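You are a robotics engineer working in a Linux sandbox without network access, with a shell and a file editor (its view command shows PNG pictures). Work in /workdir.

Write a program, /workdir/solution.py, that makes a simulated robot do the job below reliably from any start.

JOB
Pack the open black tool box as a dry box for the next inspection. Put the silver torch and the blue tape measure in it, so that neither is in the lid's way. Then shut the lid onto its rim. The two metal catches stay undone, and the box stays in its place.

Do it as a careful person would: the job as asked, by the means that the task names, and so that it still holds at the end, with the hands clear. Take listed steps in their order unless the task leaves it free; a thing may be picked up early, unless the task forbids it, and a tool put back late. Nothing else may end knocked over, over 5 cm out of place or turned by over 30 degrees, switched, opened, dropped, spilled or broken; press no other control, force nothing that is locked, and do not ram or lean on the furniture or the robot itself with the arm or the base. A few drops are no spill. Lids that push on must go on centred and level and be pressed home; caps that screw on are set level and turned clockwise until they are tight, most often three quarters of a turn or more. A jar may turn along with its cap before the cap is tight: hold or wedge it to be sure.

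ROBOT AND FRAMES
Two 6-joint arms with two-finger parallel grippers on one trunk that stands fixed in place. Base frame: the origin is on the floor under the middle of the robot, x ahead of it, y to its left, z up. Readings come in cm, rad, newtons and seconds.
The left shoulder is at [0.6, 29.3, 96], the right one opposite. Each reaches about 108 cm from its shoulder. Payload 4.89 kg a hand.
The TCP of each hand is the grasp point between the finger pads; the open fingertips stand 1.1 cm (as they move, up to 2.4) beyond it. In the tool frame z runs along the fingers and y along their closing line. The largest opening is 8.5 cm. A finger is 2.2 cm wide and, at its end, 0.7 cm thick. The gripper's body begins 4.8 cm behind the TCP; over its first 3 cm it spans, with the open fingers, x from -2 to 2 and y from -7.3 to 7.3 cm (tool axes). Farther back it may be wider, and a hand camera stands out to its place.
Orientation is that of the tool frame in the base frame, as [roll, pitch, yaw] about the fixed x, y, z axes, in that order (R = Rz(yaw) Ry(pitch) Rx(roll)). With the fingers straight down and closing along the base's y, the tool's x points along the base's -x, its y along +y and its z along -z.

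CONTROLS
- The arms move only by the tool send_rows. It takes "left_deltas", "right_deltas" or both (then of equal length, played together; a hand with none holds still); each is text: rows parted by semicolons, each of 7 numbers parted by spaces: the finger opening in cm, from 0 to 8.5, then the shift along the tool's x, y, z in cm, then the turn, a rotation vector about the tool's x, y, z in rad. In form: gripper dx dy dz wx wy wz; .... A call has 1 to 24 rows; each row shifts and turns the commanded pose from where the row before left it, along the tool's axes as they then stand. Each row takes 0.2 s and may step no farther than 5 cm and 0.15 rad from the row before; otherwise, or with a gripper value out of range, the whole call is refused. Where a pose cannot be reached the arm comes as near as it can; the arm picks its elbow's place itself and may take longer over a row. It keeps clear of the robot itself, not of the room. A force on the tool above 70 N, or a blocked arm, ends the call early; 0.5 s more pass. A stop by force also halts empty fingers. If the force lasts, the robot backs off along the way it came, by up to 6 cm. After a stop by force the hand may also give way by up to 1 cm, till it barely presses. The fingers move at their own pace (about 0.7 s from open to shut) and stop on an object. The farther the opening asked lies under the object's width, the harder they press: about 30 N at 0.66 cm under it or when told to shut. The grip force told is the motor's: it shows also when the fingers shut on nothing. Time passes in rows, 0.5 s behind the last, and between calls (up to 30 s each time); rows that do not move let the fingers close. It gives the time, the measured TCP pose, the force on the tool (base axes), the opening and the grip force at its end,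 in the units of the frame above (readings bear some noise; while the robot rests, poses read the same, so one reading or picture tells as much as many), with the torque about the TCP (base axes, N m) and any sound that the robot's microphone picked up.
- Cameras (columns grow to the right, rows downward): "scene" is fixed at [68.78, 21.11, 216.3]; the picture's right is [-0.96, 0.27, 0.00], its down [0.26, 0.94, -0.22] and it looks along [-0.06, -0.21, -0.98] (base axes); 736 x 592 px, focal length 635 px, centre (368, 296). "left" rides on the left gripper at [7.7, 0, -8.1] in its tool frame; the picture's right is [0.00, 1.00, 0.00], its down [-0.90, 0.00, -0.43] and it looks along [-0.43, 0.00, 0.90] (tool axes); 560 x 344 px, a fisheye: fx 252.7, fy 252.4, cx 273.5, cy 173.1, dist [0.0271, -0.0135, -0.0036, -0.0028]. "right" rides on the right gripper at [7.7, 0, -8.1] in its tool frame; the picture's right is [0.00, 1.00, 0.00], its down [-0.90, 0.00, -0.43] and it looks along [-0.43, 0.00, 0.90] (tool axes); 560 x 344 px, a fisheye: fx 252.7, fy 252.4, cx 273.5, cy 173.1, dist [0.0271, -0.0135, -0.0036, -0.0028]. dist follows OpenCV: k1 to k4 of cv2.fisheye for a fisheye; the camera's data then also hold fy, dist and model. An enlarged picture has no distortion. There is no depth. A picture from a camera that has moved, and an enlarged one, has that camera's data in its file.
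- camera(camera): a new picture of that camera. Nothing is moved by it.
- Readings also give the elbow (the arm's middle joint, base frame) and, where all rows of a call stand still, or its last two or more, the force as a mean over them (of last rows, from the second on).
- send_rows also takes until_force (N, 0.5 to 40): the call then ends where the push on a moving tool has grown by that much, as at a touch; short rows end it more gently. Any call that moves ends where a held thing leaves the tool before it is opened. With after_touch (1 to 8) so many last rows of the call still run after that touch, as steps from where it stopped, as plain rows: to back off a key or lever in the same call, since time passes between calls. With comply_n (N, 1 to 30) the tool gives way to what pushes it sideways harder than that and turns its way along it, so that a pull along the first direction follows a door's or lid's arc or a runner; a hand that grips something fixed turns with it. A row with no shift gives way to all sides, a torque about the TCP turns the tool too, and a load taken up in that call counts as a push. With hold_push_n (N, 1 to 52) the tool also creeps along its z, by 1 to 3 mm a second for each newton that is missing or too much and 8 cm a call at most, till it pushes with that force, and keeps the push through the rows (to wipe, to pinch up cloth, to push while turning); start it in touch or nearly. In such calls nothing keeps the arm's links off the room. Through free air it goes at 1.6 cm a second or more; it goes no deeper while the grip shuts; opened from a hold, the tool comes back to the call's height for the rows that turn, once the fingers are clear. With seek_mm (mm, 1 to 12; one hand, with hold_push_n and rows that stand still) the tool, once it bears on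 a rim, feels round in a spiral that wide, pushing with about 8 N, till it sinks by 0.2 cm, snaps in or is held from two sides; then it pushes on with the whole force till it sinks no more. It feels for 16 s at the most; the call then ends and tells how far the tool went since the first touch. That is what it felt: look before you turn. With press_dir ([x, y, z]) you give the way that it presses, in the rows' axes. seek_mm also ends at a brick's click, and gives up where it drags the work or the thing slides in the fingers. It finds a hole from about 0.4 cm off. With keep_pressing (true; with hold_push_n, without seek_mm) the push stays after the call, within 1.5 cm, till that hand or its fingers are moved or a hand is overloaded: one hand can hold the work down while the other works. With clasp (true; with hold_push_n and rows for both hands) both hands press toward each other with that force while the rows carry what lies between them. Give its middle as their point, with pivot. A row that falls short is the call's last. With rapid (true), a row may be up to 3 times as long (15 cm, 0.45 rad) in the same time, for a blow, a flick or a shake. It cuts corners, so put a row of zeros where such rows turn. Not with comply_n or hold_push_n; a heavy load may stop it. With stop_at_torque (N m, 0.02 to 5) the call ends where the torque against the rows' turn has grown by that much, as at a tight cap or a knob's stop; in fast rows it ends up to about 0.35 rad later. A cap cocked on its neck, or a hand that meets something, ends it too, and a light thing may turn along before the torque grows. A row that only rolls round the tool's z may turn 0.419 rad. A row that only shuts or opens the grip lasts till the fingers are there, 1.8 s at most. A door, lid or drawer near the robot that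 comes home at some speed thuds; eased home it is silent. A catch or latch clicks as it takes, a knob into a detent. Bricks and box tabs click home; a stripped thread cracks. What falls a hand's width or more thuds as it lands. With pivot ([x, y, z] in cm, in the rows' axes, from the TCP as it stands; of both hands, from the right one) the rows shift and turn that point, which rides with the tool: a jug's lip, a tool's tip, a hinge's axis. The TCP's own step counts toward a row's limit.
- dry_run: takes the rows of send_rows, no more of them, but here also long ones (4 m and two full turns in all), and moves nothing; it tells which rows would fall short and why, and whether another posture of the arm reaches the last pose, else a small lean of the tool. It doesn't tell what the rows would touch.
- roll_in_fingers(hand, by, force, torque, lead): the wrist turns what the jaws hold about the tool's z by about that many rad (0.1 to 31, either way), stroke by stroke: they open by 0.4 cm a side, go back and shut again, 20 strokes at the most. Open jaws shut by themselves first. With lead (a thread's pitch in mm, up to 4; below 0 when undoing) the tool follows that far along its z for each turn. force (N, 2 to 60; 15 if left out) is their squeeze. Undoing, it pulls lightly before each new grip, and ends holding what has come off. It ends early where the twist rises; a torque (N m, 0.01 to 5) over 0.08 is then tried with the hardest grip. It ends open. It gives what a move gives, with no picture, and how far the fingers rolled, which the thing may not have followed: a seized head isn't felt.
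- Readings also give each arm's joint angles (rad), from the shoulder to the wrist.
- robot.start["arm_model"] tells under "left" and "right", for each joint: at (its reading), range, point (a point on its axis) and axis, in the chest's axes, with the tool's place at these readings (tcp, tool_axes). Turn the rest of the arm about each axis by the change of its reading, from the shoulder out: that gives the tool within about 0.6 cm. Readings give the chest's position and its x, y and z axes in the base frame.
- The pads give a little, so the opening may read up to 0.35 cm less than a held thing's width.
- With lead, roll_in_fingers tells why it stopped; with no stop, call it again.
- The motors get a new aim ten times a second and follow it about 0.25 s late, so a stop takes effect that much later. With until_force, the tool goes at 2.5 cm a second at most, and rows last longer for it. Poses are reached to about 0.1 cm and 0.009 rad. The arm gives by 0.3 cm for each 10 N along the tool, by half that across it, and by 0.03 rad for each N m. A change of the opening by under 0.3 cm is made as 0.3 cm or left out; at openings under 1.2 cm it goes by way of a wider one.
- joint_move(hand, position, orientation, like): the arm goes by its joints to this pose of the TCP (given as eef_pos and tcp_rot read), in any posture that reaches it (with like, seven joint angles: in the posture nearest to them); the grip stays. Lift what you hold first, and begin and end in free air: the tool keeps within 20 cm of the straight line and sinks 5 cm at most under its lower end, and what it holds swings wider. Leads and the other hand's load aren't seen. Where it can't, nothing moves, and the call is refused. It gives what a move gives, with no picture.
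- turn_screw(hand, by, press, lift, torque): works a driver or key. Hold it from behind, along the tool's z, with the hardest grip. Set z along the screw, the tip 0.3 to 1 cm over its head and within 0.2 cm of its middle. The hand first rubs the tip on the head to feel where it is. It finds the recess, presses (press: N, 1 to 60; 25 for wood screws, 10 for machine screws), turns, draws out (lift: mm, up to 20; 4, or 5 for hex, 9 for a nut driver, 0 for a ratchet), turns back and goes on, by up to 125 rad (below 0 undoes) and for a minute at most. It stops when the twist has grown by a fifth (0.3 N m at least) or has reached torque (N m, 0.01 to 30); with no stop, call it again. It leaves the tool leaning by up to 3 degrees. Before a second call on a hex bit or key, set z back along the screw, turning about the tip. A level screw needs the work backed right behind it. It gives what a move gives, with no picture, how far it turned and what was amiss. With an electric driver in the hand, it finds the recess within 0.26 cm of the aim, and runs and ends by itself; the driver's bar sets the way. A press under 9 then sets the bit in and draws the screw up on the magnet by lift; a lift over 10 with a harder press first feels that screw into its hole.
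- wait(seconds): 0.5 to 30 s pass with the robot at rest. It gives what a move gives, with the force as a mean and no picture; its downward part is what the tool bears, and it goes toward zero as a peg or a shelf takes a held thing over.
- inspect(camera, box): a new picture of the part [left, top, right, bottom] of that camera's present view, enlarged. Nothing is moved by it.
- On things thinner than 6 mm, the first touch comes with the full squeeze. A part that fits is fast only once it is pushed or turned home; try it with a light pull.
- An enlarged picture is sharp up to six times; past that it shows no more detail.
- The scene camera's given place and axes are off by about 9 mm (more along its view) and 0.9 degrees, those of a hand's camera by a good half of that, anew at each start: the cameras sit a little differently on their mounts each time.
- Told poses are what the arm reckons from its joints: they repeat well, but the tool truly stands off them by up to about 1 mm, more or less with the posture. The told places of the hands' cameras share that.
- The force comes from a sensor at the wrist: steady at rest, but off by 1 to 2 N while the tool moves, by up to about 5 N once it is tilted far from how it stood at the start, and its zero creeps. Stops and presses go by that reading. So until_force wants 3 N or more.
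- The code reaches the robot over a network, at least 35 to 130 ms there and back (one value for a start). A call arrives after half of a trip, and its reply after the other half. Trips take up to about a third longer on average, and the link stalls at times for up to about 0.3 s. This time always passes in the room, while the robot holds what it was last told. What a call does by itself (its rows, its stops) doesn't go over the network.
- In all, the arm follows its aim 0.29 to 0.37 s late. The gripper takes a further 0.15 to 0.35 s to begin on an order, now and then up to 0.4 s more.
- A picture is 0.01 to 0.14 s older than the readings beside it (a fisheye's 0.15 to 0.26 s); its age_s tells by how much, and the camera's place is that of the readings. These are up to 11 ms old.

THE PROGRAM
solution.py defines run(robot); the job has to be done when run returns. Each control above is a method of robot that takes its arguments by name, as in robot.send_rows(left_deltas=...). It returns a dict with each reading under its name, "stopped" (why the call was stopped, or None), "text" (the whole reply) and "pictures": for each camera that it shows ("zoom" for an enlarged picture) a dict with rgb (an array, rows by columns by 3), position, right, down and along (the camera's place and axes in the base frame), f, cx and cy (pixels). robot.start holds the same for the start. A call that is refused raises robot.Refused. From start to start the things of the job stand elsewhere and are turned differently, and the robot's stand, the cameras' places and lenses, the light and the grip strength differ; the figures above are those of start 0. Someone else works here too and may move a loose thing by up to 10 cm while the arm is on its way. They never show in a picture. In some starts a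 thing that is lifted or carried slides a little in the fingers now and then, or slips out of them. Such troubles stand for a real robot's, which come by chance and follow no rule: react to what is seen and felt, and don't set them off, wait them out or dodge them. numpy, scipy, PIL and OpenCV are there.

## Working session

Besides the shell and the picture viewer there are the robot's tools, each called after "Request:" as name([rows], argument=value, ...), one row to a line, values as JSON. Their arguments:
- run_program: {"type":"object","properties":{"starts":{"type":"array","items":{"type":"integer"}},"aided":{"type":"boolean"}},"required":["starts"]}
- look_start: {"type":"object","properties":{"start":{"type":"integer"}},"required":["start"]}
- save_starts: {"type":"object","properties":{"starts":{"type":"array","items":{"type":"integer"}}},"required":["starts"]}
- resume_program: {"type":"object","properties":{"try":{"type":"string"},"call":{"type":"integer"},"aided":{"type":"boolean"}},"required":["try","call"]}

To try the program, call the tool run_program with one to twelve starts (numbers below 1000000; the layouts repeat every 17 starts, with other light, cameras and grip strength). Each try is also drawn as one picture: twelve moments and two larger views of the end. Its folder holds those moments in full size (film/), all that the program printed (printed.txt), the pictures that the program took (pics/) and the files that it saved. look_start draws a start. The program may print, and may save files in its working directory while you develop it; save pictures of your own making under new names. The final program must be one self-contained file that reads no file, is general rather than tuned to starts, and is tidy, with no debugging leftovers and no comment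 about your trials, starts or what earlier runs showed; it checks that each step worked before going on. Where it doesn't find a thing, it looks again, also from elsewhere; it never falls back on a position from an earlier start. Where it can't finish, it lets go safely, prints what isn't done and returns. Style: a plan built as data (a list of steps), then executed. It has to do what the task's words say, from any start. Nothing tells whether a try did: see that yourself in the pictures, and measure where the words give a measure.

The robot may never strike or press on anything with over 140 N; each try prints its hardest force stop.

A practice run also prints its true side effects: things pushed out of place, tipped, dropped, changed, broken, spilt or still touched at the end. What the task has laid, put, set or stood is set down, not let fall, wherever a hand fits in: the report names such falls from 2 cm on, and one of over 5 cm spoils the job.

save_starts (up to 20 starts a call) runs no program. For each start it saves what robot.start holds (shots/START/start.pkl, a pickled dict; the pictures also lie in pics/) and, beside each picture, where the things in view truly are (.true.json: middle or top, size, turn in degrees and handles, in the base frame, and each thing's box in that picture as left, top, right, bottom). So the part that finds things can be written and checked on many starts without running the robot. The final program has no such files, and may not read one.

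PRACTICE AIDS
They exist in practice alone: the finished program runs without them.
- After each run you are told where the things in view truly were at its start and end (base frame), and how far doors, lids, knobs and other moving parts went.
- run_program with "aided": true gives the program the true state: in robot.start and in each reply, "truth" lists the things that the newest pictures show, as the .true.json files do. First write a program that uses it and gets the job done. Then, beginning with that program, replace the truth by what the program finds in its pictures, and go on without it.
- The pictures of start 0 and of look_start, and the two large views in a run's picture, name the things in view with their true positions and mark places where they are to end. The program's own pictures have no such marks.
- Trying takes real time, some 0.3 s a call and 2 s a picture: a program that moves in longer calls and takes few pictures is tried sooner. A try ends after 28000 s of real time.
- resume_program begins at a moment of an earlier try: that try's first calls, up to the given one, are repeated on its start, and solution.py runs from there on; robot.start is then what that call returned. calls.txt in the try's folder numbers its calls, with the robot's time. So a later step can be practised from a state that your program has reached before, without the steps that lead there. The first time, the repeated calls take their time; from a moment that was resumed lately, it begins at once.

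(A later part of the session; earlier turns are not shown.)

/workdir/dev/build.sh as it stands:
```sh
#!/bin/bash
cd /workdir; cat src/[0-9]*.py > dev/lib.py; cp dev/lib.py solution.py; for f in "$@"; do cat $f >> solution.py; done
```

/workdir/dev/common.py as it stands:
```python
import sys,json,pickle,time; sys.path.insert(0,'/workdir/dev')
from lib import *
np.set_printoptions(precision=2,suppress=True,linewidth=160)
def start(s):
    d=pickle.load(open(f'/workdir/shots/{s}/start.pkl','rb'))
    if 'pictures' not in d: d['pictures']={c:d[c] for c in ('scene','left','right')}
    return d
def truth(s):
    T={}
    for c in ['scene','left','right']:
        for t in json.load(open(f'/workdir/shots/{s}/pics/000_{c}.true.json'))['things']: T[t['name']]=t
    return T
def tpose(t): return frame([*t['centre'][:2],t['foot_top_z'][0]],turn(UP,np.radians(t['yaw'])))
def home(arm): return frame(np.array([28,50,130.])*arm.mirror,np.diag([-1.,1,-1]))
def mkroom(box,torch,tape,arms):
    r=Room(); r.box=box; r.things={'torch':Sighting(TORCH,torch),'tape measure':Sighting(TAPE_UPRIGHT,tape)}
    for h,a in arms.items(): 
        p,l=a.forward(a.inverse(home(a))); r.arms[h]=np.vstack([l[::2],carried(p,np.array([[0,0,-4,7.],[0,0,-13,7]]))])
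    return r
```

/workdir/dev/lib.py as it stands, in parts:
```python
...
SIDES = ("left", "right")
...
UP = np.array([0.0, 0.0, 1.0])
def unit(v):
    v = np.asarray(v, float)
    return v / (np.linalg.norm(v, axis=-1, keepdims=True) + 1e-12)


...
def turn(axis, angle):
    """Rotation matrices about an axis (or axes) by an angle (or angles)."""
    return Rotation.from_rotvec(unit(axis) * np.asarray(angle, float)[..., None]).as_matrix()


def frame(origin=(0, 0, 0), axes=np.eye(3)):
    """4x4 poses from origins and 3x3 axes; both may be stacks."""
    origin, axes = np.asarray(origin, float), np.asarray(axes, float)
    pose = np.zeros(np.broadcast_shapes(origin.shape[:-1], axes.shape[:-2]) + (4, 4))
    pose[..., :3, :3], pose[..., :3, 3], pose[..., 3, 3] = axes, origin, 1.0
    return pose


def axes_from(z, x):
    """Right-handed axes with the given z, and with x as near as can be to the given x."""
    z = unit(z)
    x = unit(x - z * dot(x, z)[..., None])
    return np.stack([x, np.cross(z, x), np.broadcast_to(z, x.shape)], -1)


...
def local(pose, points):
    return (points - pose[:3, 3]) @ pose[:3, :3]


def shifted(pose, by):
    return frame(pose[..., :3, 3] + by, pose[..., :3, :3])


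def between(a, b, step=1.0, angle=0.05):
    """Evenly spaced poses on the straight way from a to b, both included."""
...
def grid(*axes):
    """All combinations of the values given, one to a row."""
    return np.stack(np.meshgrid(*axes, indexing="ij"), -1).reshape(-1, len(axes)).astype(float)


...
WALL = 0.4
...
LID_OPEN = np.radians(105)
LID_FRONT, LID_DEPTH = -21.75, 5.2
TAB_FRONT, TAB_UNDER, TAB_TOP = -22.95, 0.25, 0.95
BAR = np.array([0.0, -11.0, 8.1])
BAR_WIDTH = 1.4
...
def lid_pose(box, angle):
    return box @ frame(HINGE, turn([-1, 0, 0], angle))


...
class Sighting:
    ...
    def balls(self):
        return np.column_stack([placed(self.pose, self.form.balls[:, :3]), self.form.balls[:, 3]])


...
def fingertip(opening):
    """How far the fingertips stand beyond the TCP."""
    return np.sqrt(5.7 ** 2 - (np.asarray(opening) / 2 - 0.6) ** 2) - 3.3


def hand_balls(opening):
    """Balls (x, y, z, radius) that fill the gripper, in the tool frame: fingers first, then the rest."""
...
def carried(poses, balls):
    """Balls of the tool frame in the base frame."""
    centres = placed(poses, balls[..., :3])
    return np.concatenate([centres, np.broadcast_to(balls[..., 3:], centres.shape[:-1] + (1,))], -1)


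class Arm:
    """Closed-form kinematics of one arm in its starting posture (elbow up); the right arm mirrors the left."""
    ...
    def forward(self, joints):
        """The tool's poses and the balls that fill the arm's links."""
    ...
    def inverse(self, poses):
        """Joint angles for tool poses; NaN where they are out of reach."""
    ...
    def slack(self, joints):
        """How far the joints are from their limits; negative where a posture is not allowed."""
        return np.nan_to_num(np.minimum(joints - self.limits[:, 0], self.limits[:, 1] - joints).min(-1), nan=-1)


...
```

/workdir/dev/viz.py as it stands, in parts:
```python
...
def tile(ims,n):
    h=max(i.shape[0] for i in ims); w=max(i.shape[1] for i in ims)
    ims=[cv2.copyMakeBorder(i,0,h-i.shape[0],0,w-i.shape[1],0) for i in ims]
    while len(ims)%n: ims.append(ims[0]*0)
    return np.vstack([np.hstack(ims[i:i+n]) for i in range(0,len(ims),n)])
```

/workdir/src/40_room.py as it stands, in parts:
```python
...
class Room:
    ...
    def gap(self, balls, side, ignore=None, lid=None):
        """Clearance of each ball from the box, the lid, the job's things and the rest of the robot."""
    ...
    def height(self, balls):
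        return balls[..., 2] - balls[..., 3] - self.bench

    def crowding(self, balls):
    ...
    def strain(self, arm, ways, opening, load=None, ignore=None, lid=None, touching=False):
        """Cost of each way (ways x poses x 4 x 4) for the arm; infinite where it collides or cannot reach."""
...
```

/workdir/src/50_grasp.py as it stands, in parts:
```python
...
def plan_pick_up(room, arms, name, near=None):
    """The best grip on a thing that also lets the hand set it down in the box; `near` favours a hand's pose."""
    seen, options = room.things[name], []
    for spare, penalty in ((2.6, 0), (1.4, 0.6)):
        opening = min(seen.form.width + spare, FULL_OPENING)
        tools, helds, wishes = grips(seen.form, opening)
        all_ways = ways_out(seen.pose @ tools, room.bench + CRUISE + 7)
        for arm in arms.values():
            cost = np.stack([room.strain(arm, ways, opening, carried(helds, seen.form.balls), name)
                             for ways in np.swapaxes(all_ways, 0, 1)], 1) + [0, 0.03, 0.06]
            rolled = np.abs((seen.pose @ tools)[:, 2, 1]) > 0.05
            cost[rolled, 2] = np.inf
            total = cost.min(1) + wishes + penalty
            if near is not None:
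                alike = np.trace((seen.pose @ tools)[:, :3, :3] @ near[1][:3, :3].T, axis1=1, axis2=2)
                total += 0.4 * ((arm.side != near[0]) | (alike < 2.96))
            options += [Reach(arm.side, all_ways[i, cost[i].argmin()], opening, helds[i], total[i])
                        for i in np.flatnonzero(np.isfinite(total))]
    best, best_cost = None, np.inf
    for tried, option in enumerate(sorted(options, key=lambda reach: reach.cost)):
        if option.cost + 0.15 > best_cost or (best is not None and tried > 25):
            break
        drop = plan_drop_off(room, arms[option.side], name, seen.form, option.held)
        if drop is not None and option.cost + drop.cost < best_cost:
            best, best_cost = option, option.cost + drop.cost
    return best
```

```bash
cd /workdir; python3 - <<'EOF'
p='src/40_room.py'; s=open(p).read()
s=s.replace("""        return balls[..., 2] - balls[..., 3] - self.bench
""","""        \"\"\"Clearance of each ball over the bench, which begins well ahead of the shoulders.\"\"\"
        return np.where(balls[..., 0] > 30, balls[..., 2] - balls[..., 3] - self.bench, 99.0)
""")
open(p,'w').write(s)
EOF
dev/build.sh; cd dev; cat > t3.py <<'EOF'
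from common import *
d=start(0); arms={h:Arm(h,d) for h in SIDES}
rng=np.random.default_rng(0)
for s,side,zz,op in [(4,'right',2.9,4.6),(9,'right',2.9,4.6),(5,'left',4.6,5.6),(1,'left',4.6,5.6),(16,'left',4.6,5.6),(7,'right',2.9,4.6),(7,'left',4.6,5.6),(8,'left',4.6,5.6)]:
    T=truth(s); r=mkroom(tpose(T['tool box']),tpose(T['torch']),tpose(T['tape measure']),arms); r.things={}
    N=60000; a=arms[side]
    tilt=rng.uniform(0,1.1,N); az=rng.uniform(-np.pi,np.pi,N); sp=rng.uniform(-np.pi,np.pi,N)
    z=np.stack([np.sin(tilt)*np.cos(az),np.sin(tilt)*np.sin(az),-np.cos(tilt)],1)
    R=axes_from(z,np.stack([np.cos(sp),np.sin(sp),0*sp],1))
    P=r.box@frame(np.stack([rng.uniform(-17,17,N),rng.uniform(-8,8,N),np.full(N,zz)],1),R)
    q=a.inverse(P); ok=a.slack(q)>0; P,q,tilt=P[ok],q[ok],tilt[ok]
    hg=r.gap(carried(P,hand_balls(op)),side).min(-1); ok=hg>0.8; P,q,tilt,hg=P[ok],q[ok],tilt[ok],hg[ok]
    G=r.gap(a.forward(q)[1],side); lg=G.min(-1)
    print('==',s,side,len(P),(lg>0.6).sum(),(lg>2).sum())
    for i in np.argsort(-np.minimum(lg,2*hg))[:4]:
        L=np.linalg.inv(r.box)@P[i]; print('  lg %.1f(%d) hg %.1f tilt %.0f'%(lg[i],G[i].argmin(),hg[i],np.degrees(tilt[i])),L[:2,3],'z',L[:3,2],'y',L[:3,1],q[i])
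EOF
python3 t3.py
```

```text
== 4 right 5576 0 0
  lg 0.5(14) hg 1.3 tilt 35 [8.78 2.34] z [-0.29  0.49 -0.82] y [0.73 0.67 0.15] [ 0.68  0.69  1.21  1.87  2.17 -1.77]
  lg 0.2(11) hg 0.9 tilt 36 [10.9   3.45] z [-0.02  0.59 -0.81] y [0.15 0.8  0.58] [ 0.67  0.79  0.96  1.4   2.1  -2.34]
  lg -0.1(12) hg 0.9 tilt 39 [11.62  5.89] z [-0.04  0.63 -0.78] y [0.07 0.78 0.62] [ 0.66  0.75  1.05  1.44  2.16 -2.42]
  lg -0.2(12) hg 1.0 tilt 36 [5.78 2.47] z [-0.28  0.51 -0.81] y [ 0.44 -0.68 -0.58] [0.66 0.76 1.09 1.8  2.19 0.02]
== 9 right 7488 1 0
  lg 0.7(12) hg 1.1 tilt 34 [9.48 2.54] z [-0.24  0.51 -0.82] y [-0.17  0.82  0.55] [ 0.55  0.46  1.56  1.91  2.16 -2.75]
  lg 0.5(11) hg 0.9 tilt 31 [9.4  1.99] z [-0.16  0.49 -0.86] y [0.01 0.87 0.5 ] [ 0.53  0.48  1.49  1.81  2.09 -2.54]
  lg 0.4(11) hg 0.9 tilt 37 [10.53  3.77] z [-0.05  0.6  -0.8 ] y [ 0.89 -0.33 -0.31] [ 0.53  0.53  1.41  1.59  2.13 -0.44]
  lg 0.3(11) hg 0.9 tilt 31 [10.33  2.13] z [-0.1   0.5  -0.86] y [0.86 0.48 0.18] [ 0.53  0.49  1.46  1.73  2.06 -1.49]
== 5 left 7259 0 0
  lg -2.0(11) hg 1.0 tilt 44 [-5.34  1.87] z [ 0.5   0.48 -0.72] y [-0.12 -0.79 -0.6 ] [ 0.71  0.7   1.22  1.9   2.33 -2.61]
  lg -2.1(12) hg 1.0 tilt 42 [-8.1  3.5] z [ 0.43  0.51 -0.75] y [0.85 0.05 0.52] [ 0.71  0.66  1.24  1.79  2.29 -0.49]
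  lg -2.3(16) hg 1.4 tilt 43 [ 2.38 -6.28] z [ 0.13 -0.66 -0.74] y [ 0.95 -0.13  0.29] [ 0.35  0.7   1.35  2.57  1.01 -1.19]
  lg -2.3(16) hg 1.0 tilt 37 [-9.05 -3.42] z [-0.18 -0.58 -0.79] y [-0.32  0.8  -0.51] [0.37 0.55 1.47 2.15 0.93 0.81]
== 1 left 7175 44 7
  lg 2.5(12) hg 1.1 tilt 30 [-9.84  1.61] z [ 0.09  0.5  -0.86] y [ 0.28 -0.84 -0.46] [ 0.7   0.64  1.19  1.67  2.08 -2.38]
  lg 2.2(11) hg 1.0 tilt 31 [-12.93   1.08] z [-0.17  0.49 -0.86] y [0.66 0.7  0.27] [ 0.69  0.72  1.01  1.32  1.95 -0.17]
  lg 2.0(14) hg 1.1 tilt 44 [-6.44  4.6 ] z [ 0.26  0.65 -0.72] y [-0.53  0.71  0.45] [0.71 0.67 1.26 1.84 2.34 0.98]
  lg 3.2(11) hg 1.0 tilt 31 [-12.01   1.22] z [-0.04  0.52 -0.85] y [0.66 0.66 0.37] [ 0.71  0.67  1.1   1.47  2.04 -0.17]
== 16 left 8302 72 5
  lg 2.8(11) hg 1.2 tilt 43 [-11.49   5.37] z [-0.01  0.68 -0.74] y [ 0.13 -0.73 -0.67] [ 0.58  0.54  1.37  1.51  2.21 -2.41]
  lg 2.4(12) hg 1.1 tilt 31 [-9.74  2.23] z [ 0.05  0.51 -0.86] y [0.95 0.23 0.2 ] [ 0.57  0.51  1.39  1.7   2.08 -0.78]
  lg 2.0(11) hg 1.2 tilt 35 [-9.55  3.71] z [ 0.01  0.58 -0.81] y [ 0.93 -0.31 -0.22] [ 0.57  0.54  1.34  1.6   2.13 -1.43]
  lg 2.0(11) hg 1.2 tilt 36 [-14.38   3.2 ] z [-0.22  0.55 -0.8 ] y [0.63 0.71 0.31] [ 0.56  0.56  1.27  1.34  1.99 -0.09]
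== 7 right 4430 706 248
  lg 4.9(17) hg 2.5 tilt 27 [-8.17  2.15] z [ 0.3   0.33 -0.89] y [ 0.88 -0.45  0.13] [0.3  0.98 0.56 1.26 1.2  0.58]
  lg 5.4(17) hg 2.4 tilt 24 [-7.31  2.3 ] z [ 0.22  0.35 -0.91] y [0.72 0.57 0.39] [ 0.33  1.05  0.42  1.16  1.28 -0.52]
  lg 4.7(11) hg 2.7 tilt 26 [-4.82  2.16] z [ 0.26  0.35 -0.9 ] y [ 0.82 -0.57  0.01] [0.35 1.09 0.36 1.15 1.23 0.8 ]
  lg 5.5(11) hg 2.3 tilt 28 [-4.65  2.16] z [ 0.31  0.37 -0.88] y [-0.03 -0.92 -0.39] [0.34 1.09 0.37 1.14 1.18 1.83]
== 7 left 8423 944 398
  lg 6.1(10) hg 2.5 tilt 27 [8.96 2.29] z [-0.22  0.4  -0.89] y [0.83 0.56 0.05] [0.05 0.7  1.01 1.32 1.29 0.7 ]
  lg 5.2(10) hg 2.5 tilt 33 [7.68 5.39] z [-0.22  0.5  -0.84] y [ 0.97  0.03 -0.24] [0.06 0.71 1.01 1.22 1.27 0.06]
  lg 5.2(17) hg 2.5 tilt 38 [3.73 3.52] z [-0.47  0.39 -0.79] y [-0.16  0.84  0.51] [0.03 0.67 1.13 1.42 1.02 1.91]
  lg 4.9(10) hg 3.1 tilt 26 [6.87 2.67] z [-0.23  0.37 -0.9 ] y [0.06 0.93 0.37] [0.07 0.69 1.04 1.38 1.27 1.68]
== 8 left 7847 3588 2086
  lg 5.9(14) hg 2.8 tilt 20 [-7.49  0.13] z [ 0.35  0.03 -0.94] y [ 0.61 -0.77  0.2 ] [ 0.36  0.35  1.72  2.42  1.48 -2.79]
  lg 5.9(14) hg 2.7 tilt 27 [-7.46  2.99] z [ 0.34  0.32 -0.89] y [-0.54 -0.71 -0.46] [0.42 0.38 1.74 2.56 1.78 2.13]
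  lg 5.1(14) hg 2.6 tilt 32 [-10.97   3.44] z [-0.24  0.47 -0.85] y [-0.17 -0.88 -0.44] [0.51 0.54 1.36 1.75 2.11 2.87]
  lg 5.1(14) hg 3.0 tilt 30 [1.9  4.77] z [-0.11  0.49 -0.87] y [ 0.98  0.19 -0.01] [ 0.53  0.79  0.97  1.74  2.09 -1.57]
```

```bash
cd /workdir; cat > src/55_lid.py <<'EOF'
@dataclass
class Stretch:
    """Part of a way to shut the lid: tool poses, with the finger opening and the lid's angle at each."""

    kind: str
    poses: np.ndarray
    openings: np.ndarray
    angles: np.ndarray


def straight(kind, a, b, opening, angle):
    poses = between(a, b, 1.5)
    return Stretch(kind, poses, np.full(len(poses), float(opening)), np.full(len(poses), float(angle)))


def handle_way(box, lean, flip, first, last, along):
    """Pinch the carry handle and follow its arc; `first` and `last` are the hand's pitch about the bar."""
    angles = np.linspace(LID_OPEN, 0, 36)
    pitch = np.linspace(first, last, len(angles))
    axes = turn([1, 0, 0], pitch) @ turn([0, 1, 0], lean) @ np.diag([-1.0, 1, -1]) @ turn(UP, flip)
    opening = BAR_WIDTH + 2.0
    corners = grid([-1.1, 1.1], [-opening / 2 - 0.7, opening / 2 + 0.7], [0])
    room_under = BAR[2] - LID_DEPTH - 0.4 + (corners @ np.swapaxes(axes, -1, -2))[..., 2].min(-1)
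    cover = min(1.4, (room_under / -axes[:, 2, 2]).min())
    if cover < 0.8:
        return None
    poses = lid_pose(box, angles) @ frame(BAR + [along, 0, 0] + (cover - fingertip(BAR_WIDTH)) * axes[..., 2], axes)
    outside = shifted(poses[-1], -6 * poses[-1, :3, 2])
    return [straight("reach", shifted(poses[0], -7 * poses[0, :3, 2]), poses[0], opening, LID_OPEN),
            Stretch("pinch", poses[[0, 0]], np.array([opening, 0]), angles[[0, 0]]),
            Stretch("swing", poses[:-3], 0 * angles[:-3], angles[:-3]),
            Stretch("land", poses[-4:], 0 * angles[-4:], angles[-4:]),
            Stretch("release", poses[[-1, -1]], np.array([0, opening]), angles[[-1, -1]]),
            straight("leave", poses[-1], outside, opening, 0)]


def tab_way(box, lean, flip, first, last):
    """Hook the lid's tab with one finger, pull it past its balance, and let it ride down on the other.

    The pitch is the fingers' angle to the lid's plane, positive from the lid's inner side.
    """
    def hooked(pitch, opening, play):
        """Where the lower fingertip is while the upper one lies behind the tab."""
        z, y = np.array([np.cos(pitch), np.sin(pitch)]), np.array([-np.sin(pitch), np.cos(pitch)])
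        return [TAB_FRONT, TAB_TOP] + z * (LID_FRONT - 0.3 - TAB_FRONT) / z[0] + (play - opening) * y

    def bearing(pitch, tip):
        """Where the lower fingertip is while the lid rests on its pad."""
        return tip, min(TAB_UNDER + (tip - TAB_FRONT) * np.tan(pitch), max(tip - LID_FRONT - WALL, 0) * np.tan(pitch))

    def stretch(kind, keys, count):
        keys = np.array(keys)
        part = np.linspace(0, len(keys) - 1, count * (len(keys) - 1) + 1)
        angle, pitch, opening, y, z = (np.interp(part, np.arange(len(keys)), column) for column in keys.T)
        square = turn([1, 0, 0], pitch) @ axes_from(np.array([0.0, 1, 0]), np.array([-1.0, 0, 0]))
        axes = square @ turn([0, 1, 0], lean)
        tip = np.stack([0 * y, y, z], -1) - 1.1 * abs(np.sin(lean)) * square[..., 2]
        tcp = tip + opening[:, None] / 2 * square[..., 1] - fingertip(opening)[:, None] * axes[..., 2]
        return Stretch(kind, lid_pose(box, angle) @ frame(tcp, axes @ turn(UP, flip)), opening, angle)

    degree, narrow, wide = np.pi / 180, 2.7, 7.5
    under_rim, under_tab = LID_FRONT + 0.8, LID_FRONT - 0.35
    entered = (LID_OPEN, first, 4.0, *hooked(first, 4.0, 1.0))
    behind = (LID_OPEN, first, narrow, *hooked(first, narrow, 0))
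    tipping = (70 * degree, 28 * degree, narrow, *hooked(28 * degree, narrow, 0))
    caught = (55 * degree, 22 * degree, narrow, *bearing(22 * degree, under_rim))
    opened = (47 * degree, 18 * degree, wide, *bearing(18 * degree, under_rim))
    low = (13 * degree, last, wide, *bearing(last, under_rim))
    by_tab = (8 * degree, last, wide, *bearing(last, under_tab))
    shut = (0, last, wide, *bearing(last, under_tab))
    free = np.subtract(shut, (0, 0, 0, 0, 0.7))
    hook, land = stretch("hook", [entered, behind], 3), stretch("land", [by_tab, shut, free], 3)
    outside = shifted(land.poses[-1], -4 * land.poses[-1, :3, 2])
    return [straight("reach", shifted(hook.poses[0], -7 * hook.poses[0, :3, 2]), hook.poses[0], 4.0, LID_OPEN),
            hook, stretch("swing", [behind, tipping, caught, opened, low, by_tab], 10), land,
            straight("leave", land.poses[-1], outside, wide, 0),
            straight("leave", outside, shifted(outside, 8 * UP - 2 * outside[:3, 2]), wide, 0)]


def lid_options():
    """The ways to shut the lid, each as a function, its arguments and how much it is disliked."""
    options = []
    for flip in (0, np.pi):
        for lean, first, last, along in grid(np.radians([0, 20, -20, 40, -40, 55, -55]), np.radians([-30, -15, 0, 15, 30]),
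                                             np.radians([-30, -15, 0, 15, 30]), [-2.5, 2.5]):
            dislike = 0.3 * lean ** 2 + 0.3 * (first ** 2 + last ** 2) + 0.5 * abs(first - last)
            options.append((handle_way, (lean, flip, first, last, along), dislike))
        for lean, first, last in grid(np.radians([0, 15, -15, 30, -30, 42, -42]), np.radians([35, 45, 55, 62]),
                                      np.radians([-12, -22, -32])):
            dislike = 0.3 + 1.2 * lean ** 2 + 1.5 * (first - 0.8) ** 2 + (last + 0.38) ** 2
            options.append((tab_way, (lean, flip, first, last), dislike))
    return sorted(options, key=lambda option: option[2])


def plan_lid(room, arms):
    """The best hand and way to shut the lid, as (side, function of the box's pose); None if there is none."""
    best, best_cost = None, np.inf
    for make, arguments, dislike in lid_options():
        if dislike >= best_cost:
            break
        way = make(room.box, *arguments)
        if way is None:
            continue
        poses, openings, angles = (np.concatenate([getattr(part, key) for part in way])
                                   for key in ("poses", "openings", "angles"))
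        for arm in arms.values():
            cost = dislike + room.strain(arm, poses[None], openings, lid=angles, touching=True)[0]
            if cost < best_cost:
                best, best_cost = (arm.side, make, arguments), cost
    return best


EOF
sed -i 's/    return best$/    plan_lid.cost = best_cost\n    return best/' src/55_lid.py
dev/build.sh; cd dev; cat > t4.py <<'EOF'
from common import *
d=start(0); arms={h:Arm(h,d) for h in SIDES}
for s in range(17):
    T=truth(s); r=mkroom(tpose(T['tool box']),tpose(T['torch']),tpose(T['tape measure']),arms); r.things={}
    t=time.time(); p=plan_lid(r,arms)
    print(s,T['tool box']['yaw'],None if p is None else (p[0],p[1].__name__,np.degrees(p[2][:4]),round(plan_lid.cost,2)),'%.1f'%(time.time()-t))
for x,y in [(60,-8),(76,-8),(76,0),(76,10),(68,0),(60,10)]:
    o=[]
    for yaw in range(-180,180,15):
        r.box=frame([x,y,93],turn(UP,np.radians(yaw))); p=plan_lid(r,arms)
        o.append('%d:%s'%(yaw,'--' if p is None else p[1].__name__[0]+p[0][0]+'%.1f'%plan_lid.cost))
    print(x,y,' '.join(o),flush=True)
EOF
python3 t4.py
```

```text
0 -88.0 ('right', 'tab_way', array([  0.,   0.,  62., -22.]), np.float64(0.45)) 0.4
1 -14.0 ('right', 'tab_way', array([  0.,   0.,  55., -32.]), np.float64(0.38)) 0.4
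2 -103.0 ('left', 'tab_way', array([  0.,   0.,  55., -22.]), np.float64(0.34)) 0.2
3 -90.0 ('left', 'tab_way', array([  0.,   0.,  55., -22.]), np.float64(0.34)) 0.2
4 -174.0 ('left', 'tab_way', array([ 15., 180.,  45., -32.]), np.float64(0.44)) 0.6
5 7.0 ('left', 'handle_way', array([-40.,   0.,  30.,  30.]), np.float64(0.38)) 0.4
6 -73.0 ('left', 'tab_way', array([-15.,   0.,  62., -22.]), np.float64(0.5)) 0.5
7 96.0 ('left', 'handle_way', array([20.,  0., 15.,  0.]), np.float64(0.25)) 0.2
8 -41.0 ('right', 'tab_way', array([  0.,   0.,  62., -22.]), np.float64(0.42)) 0.3
9 177.0 ('right', 'handle_way', array([  0., 180.,  15.,  15.]), np.float64(0.26)) 0.2
10 87.0 ('left', 'handle_way', array([ 0.,  0., 15., 15.]), np.float64(0.05)) 0.1
11 -121.0 ('left', 'tab_way', array([  0.,   0.,  55., -22.]), np.float64(0.34)) 0.2
12 -86.0 ('left', 'tab_way', array([  0.,   0.,  45., -22.]), np.float64(0.3)) 0.2
13 -96.0 ('right', 'tab_way', array([  0.,   0.,  62., -22.]), np.float64(0.42)) 0.3
14 -75.0 ('left', 'tab_way', array([  0.,   0.,  62., -22.]), np.float64(0.42)) 0.3
15 -94.0 ('left', 'tab_way', array([-15.,   0.,  62., -22.]), np.float64(0.58)) 0.5
16 -7.0 ('left', 'handle_way', array([0., 0., 0., 0.]), np.float64(0.17)) 0.1
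60 -8 -180:hr0.0 -165:hr0.0 -150:hr0.1 -135:tl0.3 -120:tl0.3 -105:tr0.3 -90:tr0.3 -75:tr0.3 -60:tr0.3 -45:tr0.3 -30:tr0.3 -15:hl0.3 0:tr0.4 15:tr0.3 30:tr0.3 45:hl0.3 60:hl0.2 75:hl0.2 90:hr0.1 105:hr0.2 120:hr0.3 135:tl0.4 150:hr0.3 165:hr0.0
76 -8 -180:hr0.5 -165:hr0.5 -150:tr0.5 -135:tr0.5 -120:tr0.4 -105:tr0.4 -90:tr0.5 -75:tr0.5 -60:tr0.5 -45:tr0.5 -30:tr0.4 -15:tr0.5 0:hl0.4 15:hl0.4 30:hl0.5 45:hl0.6 60:hr0.3 75:hr0.3 90:hr0.4 105:hr0.4 120:hl0.4 135:hr0.4 150:hr0.4 165:hr0.4
76 0 -180:hr0.5 -165:tl0.5 -150:tr0.6 -135:tr0.7 -120:tr0.5 -105:tr0.5 -90:tr0.8 -75:tl0.5 -60:tl0.5 -45:tl0.7 -30:tl0.6 -15:tr0.5 0:hl0.5 15:hl0.4 30:hl0.4 45:hl0.5 60:hr0.4 75:hr0.3 90:hr0.4 105:hl0.3 120:hl0.4 135:hr0.5 150:hr0.4 165:hr0.4
76 10 -180:hr0.4 -165:tl0.5 -150:tl0.4 -135:tl0.4 -120:tl0.4 -105:tl0.4 -90:tl0.4 -75:tl0.4 -60:tl0.4 -45:tl0.5 -30:tl0.5 -15:hl0.4 0:hl0.3 15:hl0.4 30:hl0.4 45:hl0.4 60:hr0.5 75:hl0.4 90:hl0.4 105:hl0.3 120:hl0.3 135:hl0.6 150:hr0.5 165:tl0.5
68 0 -180:hr0.4 -165:hr0.1 -150:hr0.3 -135:tl0.4 -120:tr0.4 -105:tl0.4 -90:tl0.4 -75:tl0.4 -60:tl0.4 -45:tr0.4 -30:hl0.3 -15:hl0.1 0:hl0.4 15:hl0.4 30:hl0.4 45:hl0.4 60:hl0.4 75:hl0.3 90:hr0.3 105:hr0.3 120:hr0.4 135:hr0.4 150:hr0.4 165:hr0.4
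60 10 -180:tl0.4 -165:tl0.3 -150:tl0.3 -135:tl0.3 -120:tl0.3 -105:tl0.3 -90:tl0.3 -75:tl0.3 -60:tl0.3 -45:tl0.4 -30:hl0.0 -15:hl0.0 0:hl0.0 15:hl0.0 30:hl0.2 45:hl0.4 60:hl0.4 75:hl0.1 90:hl0.2 105:hr0.2 120:hr0.3 135:hr0.3 150:tl0.3 165:tl0.3
```

```bash
cd /workdir; cat > src/60_view.py <<'EOF'
# ---------------------------------------------------------------- pictures


def ramp(value, zero, one):
    return np.clip((value - zero) / (one - zero), 0, 1)


class View:
    """A picture, its camera's geometry, and maps of what its pixels look like."""

    def __init__(self, picture, mount, robot_balls):
        self.told = frame(picture["position"], axes_from(picture["along"], np.array(picture["right"])))
        self.mount = mount
        self.focal = np.array([picture["f"], picture.get("fy", picture["f"])])
        self.centre = np.array([picture["cx"], picture["cy"]]) - 0.5
        self.dist = picture["dist"] if picture.get("model") == "fisheye" else None
        self.rgb = np.asarray(picture["rgb"])
        self.clear = self.unhidden(robot_balls)
        self.maps = self.classify()

    @property
    def pose(self):
        return self.told @ self.mount.pose

    def pixels(self, points, pose=None):
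        seen = local(self.pose if pose is None else pose, points)
        if self.dist is None:
            return self.centre + self.focal * seen[..., :2] / np.maximum(seen[..., 2:], 1e-3)
        angle = np.minimum(np.arctan2(np.hypot(seen[..., 0], seen[..., 1]), seen[..., 2]), 1.4)
        radius = angle * np.polyval([*self.dist[::-1], 1], angle ** 2)
        return self.centre + self.focal * unit(seen[..., :2]) * radius[..., None]

    def on_level(self, pixels, height):
        """Where the rays of these pixels meet a level plane."""
        flat = (np.asarray(pixels, float) - self.centre) / self.focal
        rays = np.concatenate([flat, np.ones_like(flat[..., :1])], -1)
        if self.dist is not None:
            angles = np.linspace(0, 1.4, 200)
            angle = np.interp(np.linalg.norm(flat, axis=-1), angles * np.polyval([*self.dist[::-1], 1], angles ** 2), angles)
            rays = np.concatenate([unit(flat) * np.sin(angle)[..., None], np.cos(angle)[..., None]], -1)
        rays, eye = rays @ self.pose[:3, :3].T, self.pose[:3, 3]
        return eye + rays * (height - eye[2]) / np.minimum(rays[..., 2:], -1e-3)

    def sample(self, image, pixels):
        """Values of a map at fractional pixels; zero outside the picture."""
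        return ndimage.map_coordinates(image, [pixels[..., 1], pixels[..., 0]], order=1)

    def unhidden(self, balls):
        """1 where neither the robot nor the lens's rim hides the scene."""
        clear = np.ones(self.rgb.shape[:2], np.float32)
        if self.dist is not None:
            rows, columns = np.indices(clear.shape)
            clear[np.hypot(columns - self.centre[0], rows - self.centre[1]) > 1.05 * self.focal[0]] = 0
        seen = local(self.pose, balls[:, :3])
        far = np.linalg.norm(seen, axis=1)
        for (u, v), radius, distance, depth in zip(self.pixels(balls[:, :3]), balls[:, 3], far, seen[:, 2]):
            if depth > radius + 1:
                size = self.focal[0] * ((radius + 0.25) / distance + 0.02)
                cv2.circle(clear, (int(u), int(v)), int(size), 0, -1)
        return clear

    def classify(self):
        """Maps from 0 to 1, scaled by the bench's own colour so that light and colour cast drop out."""
        red, green, blue = np.moveaxis(np.log(cv2.GaussianBlur(self.rgb.astype(np.float32), (0, 0), 0.7) + 12), -1, 0)
        warmth, tint, light = red - blue, green - (red + blue) / 2, np.exp((red + green + blue) / 3) - 12
        wood = (self.clear > 0) & (warmth > 0.2) & (light > 60)
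        wood &= light >= np.percentile(light[wood], 50) if wood.any() else True
        wood_warmth, wood_tint, wood_light = (np.median(x[wood]) if wood.sum() > 500 else usual
                                              for x, usual in ((warmth, 0.45), (tint, 0), (light, 160)))
        return dict(warmth=warmth / wood_warmth, tint=tint - wood_tint, light=light / wood_light, ref=(wood_warmth, wood_tint, wood_light))


class Mount:
    """How far a camera truly sits off its told place: a shift and a turn in its own axes."""

    def __init__(self, shift_spread, turn_spread):
        self.spread = np.array([*shift_spread, *[np.radians(turn_spread)] * 3])
        self.error = np.zeros(6)

    @property
    def pose(self):
        return frame(self.error[:3], Rotation.from_rotvec(self.error[3:]).as_matrix())


EOF
dev/build.sh; cd dev; cat >> common.py <<'EOF'
def reading_balls(d,arms):
    out=[]
    for h,a in arms.items():
        P=frame(d[h+'_eef_pos'],Rotation.from_euler('xyz',d[h+'_tcp_rot']).as_matrix())
        out+=[a.forward(np.delete(d[h+'_joint angles'],2))[1],carried(P,hand_balls(d[h+'_grip_width']))]
    return np.vstack(out)
def start_views(s):
    d=start(s); arms={h:Arm(h,d) for h in SIDES}; b=reading_balls(d,arms)
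    return {c:View(d['pictures'][c],Mount([.9,.9,1.3],.9) if c=='scene' else Mount([.5,.5,.5],.5),b) for c in ('scene','left','right')}
EOF
cat > t5.py <<'EOF'
from common import *
from viz import tile
ims=[]
for s in range(34):
    V=start_views(s); print(s,*[np.array(v.maps['ref']) for v in V.values()])
for s,c in [(7,'scene'),(6,'scene'),(9,'scene'),(0,'right')]:
    v=start_views(s)[c]; m=v.maps
    w=cv2.applyColorMap((ramp(m['warmth'],-1,2)*255).astype(np.uint8),cv2.COLORMAP_TURBO)
    l=cv2.applyColorMap((ramp(m['light'],0,1.5)*255).astype(np.uint8),cv2.COLORMAP_TURBO)
    t=cv2.applyColorMap((ramp(m['tint'],-.15,.15)*255).astype(np.uint8),cv2.COLORMAP_TURBO)
    ims+=[cv2.resize((x*(0.5+0.5*v.clear[...,None])).astype(np.uint8),None,fx=.7,fy=.7,interpolation=cv2.INTER_AREA) for x in (w,l,t)]
cv2.imwrite('../view/a.png',tile(ims,3))
EOF
python3 t5.py
```

```text
0 [  0.41   0.04 161.35] [  0.32   0.03 159.38] [  0.35   0.02 126.41]
1 [  0.36   0.01 164.11] [  0.4    0.02 148.97] [  0.38   0.   163.16]
2 [  0.39   0.02 150.73] [  0.4    0.02 172.66] [  0.32   0.04 164.84]
3 [  0.38   0.02 169.09] [  0.39   0.02 160.03] [  0.36   0.02 144.96]
4 [  0.45   0.02 145.6 ] [  0.36   0.02 139.04] [  0.36   0.03 126.96]
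5 [  0.4    0.01 160.  ] [  0.35   0.02 144.71] [  0.4    0.02 168.2 ]
6 [  0.43   0.01 153.32] [  0.37   0.01 133.19] [  0.28   0.03 164.78]
7 [  0.37   0.03 202.7 ] [  0.33   0.03 165.1 ] [  0.35   0.02 188.59]
8 [  0.37   0.02 150.64] [  0.36   0.02 151.76] [  0.38   0.02 147.97]
9 [  0.4    0.02 174.52] [  0.28   0.03 171.33] [  0.35   0.03 143.51]
10 [  0.37   0.02 156.44] [  0.28   0.02 145.55] [  0.38   0.01 165.58]
11 [  0.41   0.02 166.17] [  0.4    0.02 154.41] [  0.37   0.02 139.31]
12 [  0.35   0.03 155.16] [  0.32   0.03 167.83] [  0.36   0.03 116.71]
13 [  0.39   0.02 162.85] [  0.42   0.02 146.08] [  0.39   0.02 137.34]
14 [  0.4    0.02 167.63] [  0.44   0.01 174.1 ] [  0.38   0.02 179.91]
15 [  0.35   0.02 162.37] [  0.27   0.03 200.06] [  0.37   0.01 155.32]
16 [  0.38   0.02 158.66] [  0.39   0.01 165.31] [  0.36   0.02 175.61]
17 [  0.41   0.03 150.99] [  0.33   0.01 160.99] [  0.35   0.02 122.98]
18 [  0.37   0.01 163.97] [  0.37   0.01 167.95] [  0.32   0.03 179.37]
19 [  0.36   0.02 170.26] [  0.39   0.02 149.9 ] [  0.47   0.02 147.78]
20 [  0.43   0.02 157.2 ] [  0.36   0.01 161.3 ] [  0.36   0.02 153.71]
21 [  0.4    0.01 171.28] [  0.29   0.03 147.63] [  0.35   0.01 134.61]
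22 [  0.36   0.01 168.11] [  0.33   0.02 165.08] [  0.39   0.01 167.26]
23 [  0.4    0.02 162.44] [  0.37   0.02 129.09] [  0.36   0.02 141.64]
24 [  0.4    0.02 155.03] [  0.36   0.01 162.5 ] [  0.4    0.   144.53]
25 [  0.36   0.02 160.88] [  0.33   0.01 142.27] [  0.31   0.01 166.73]
26 [  0.36   0.02 172.41] [  0.28   0.02 191.38] [  0.34   0.02 154.44]
27 [  0.42   0.02 167.19] [  0.31   0.02 153.9 ] [  0.34   0.03 166.23]
28 [  0.43   0.03 155.15] [  0.34   0.03 146.19] [  0.36   0.03 151.76]
29 [  0.38   0.03 160.72] [  0.39   0.03 157.67] [  0.37   0.02 152.8 ]
30 [  0.38   0.02 162.55] [  0.38   0.02 171.2 ] [  0.37   0.02 135.45]
31 [  0.38   0.02 174.11] [  0.39   0.02 154.81] [  0.4    0.03 148.08]
32 [  0.34   0.03 165.13] [  0.32   0.03 141.7 ] [  0.38   0.03 163.87]
33 [  0.38   0.03 173.9 ] [  0.35   0.02 165.66] [  0.38   0.01 164.68]
```

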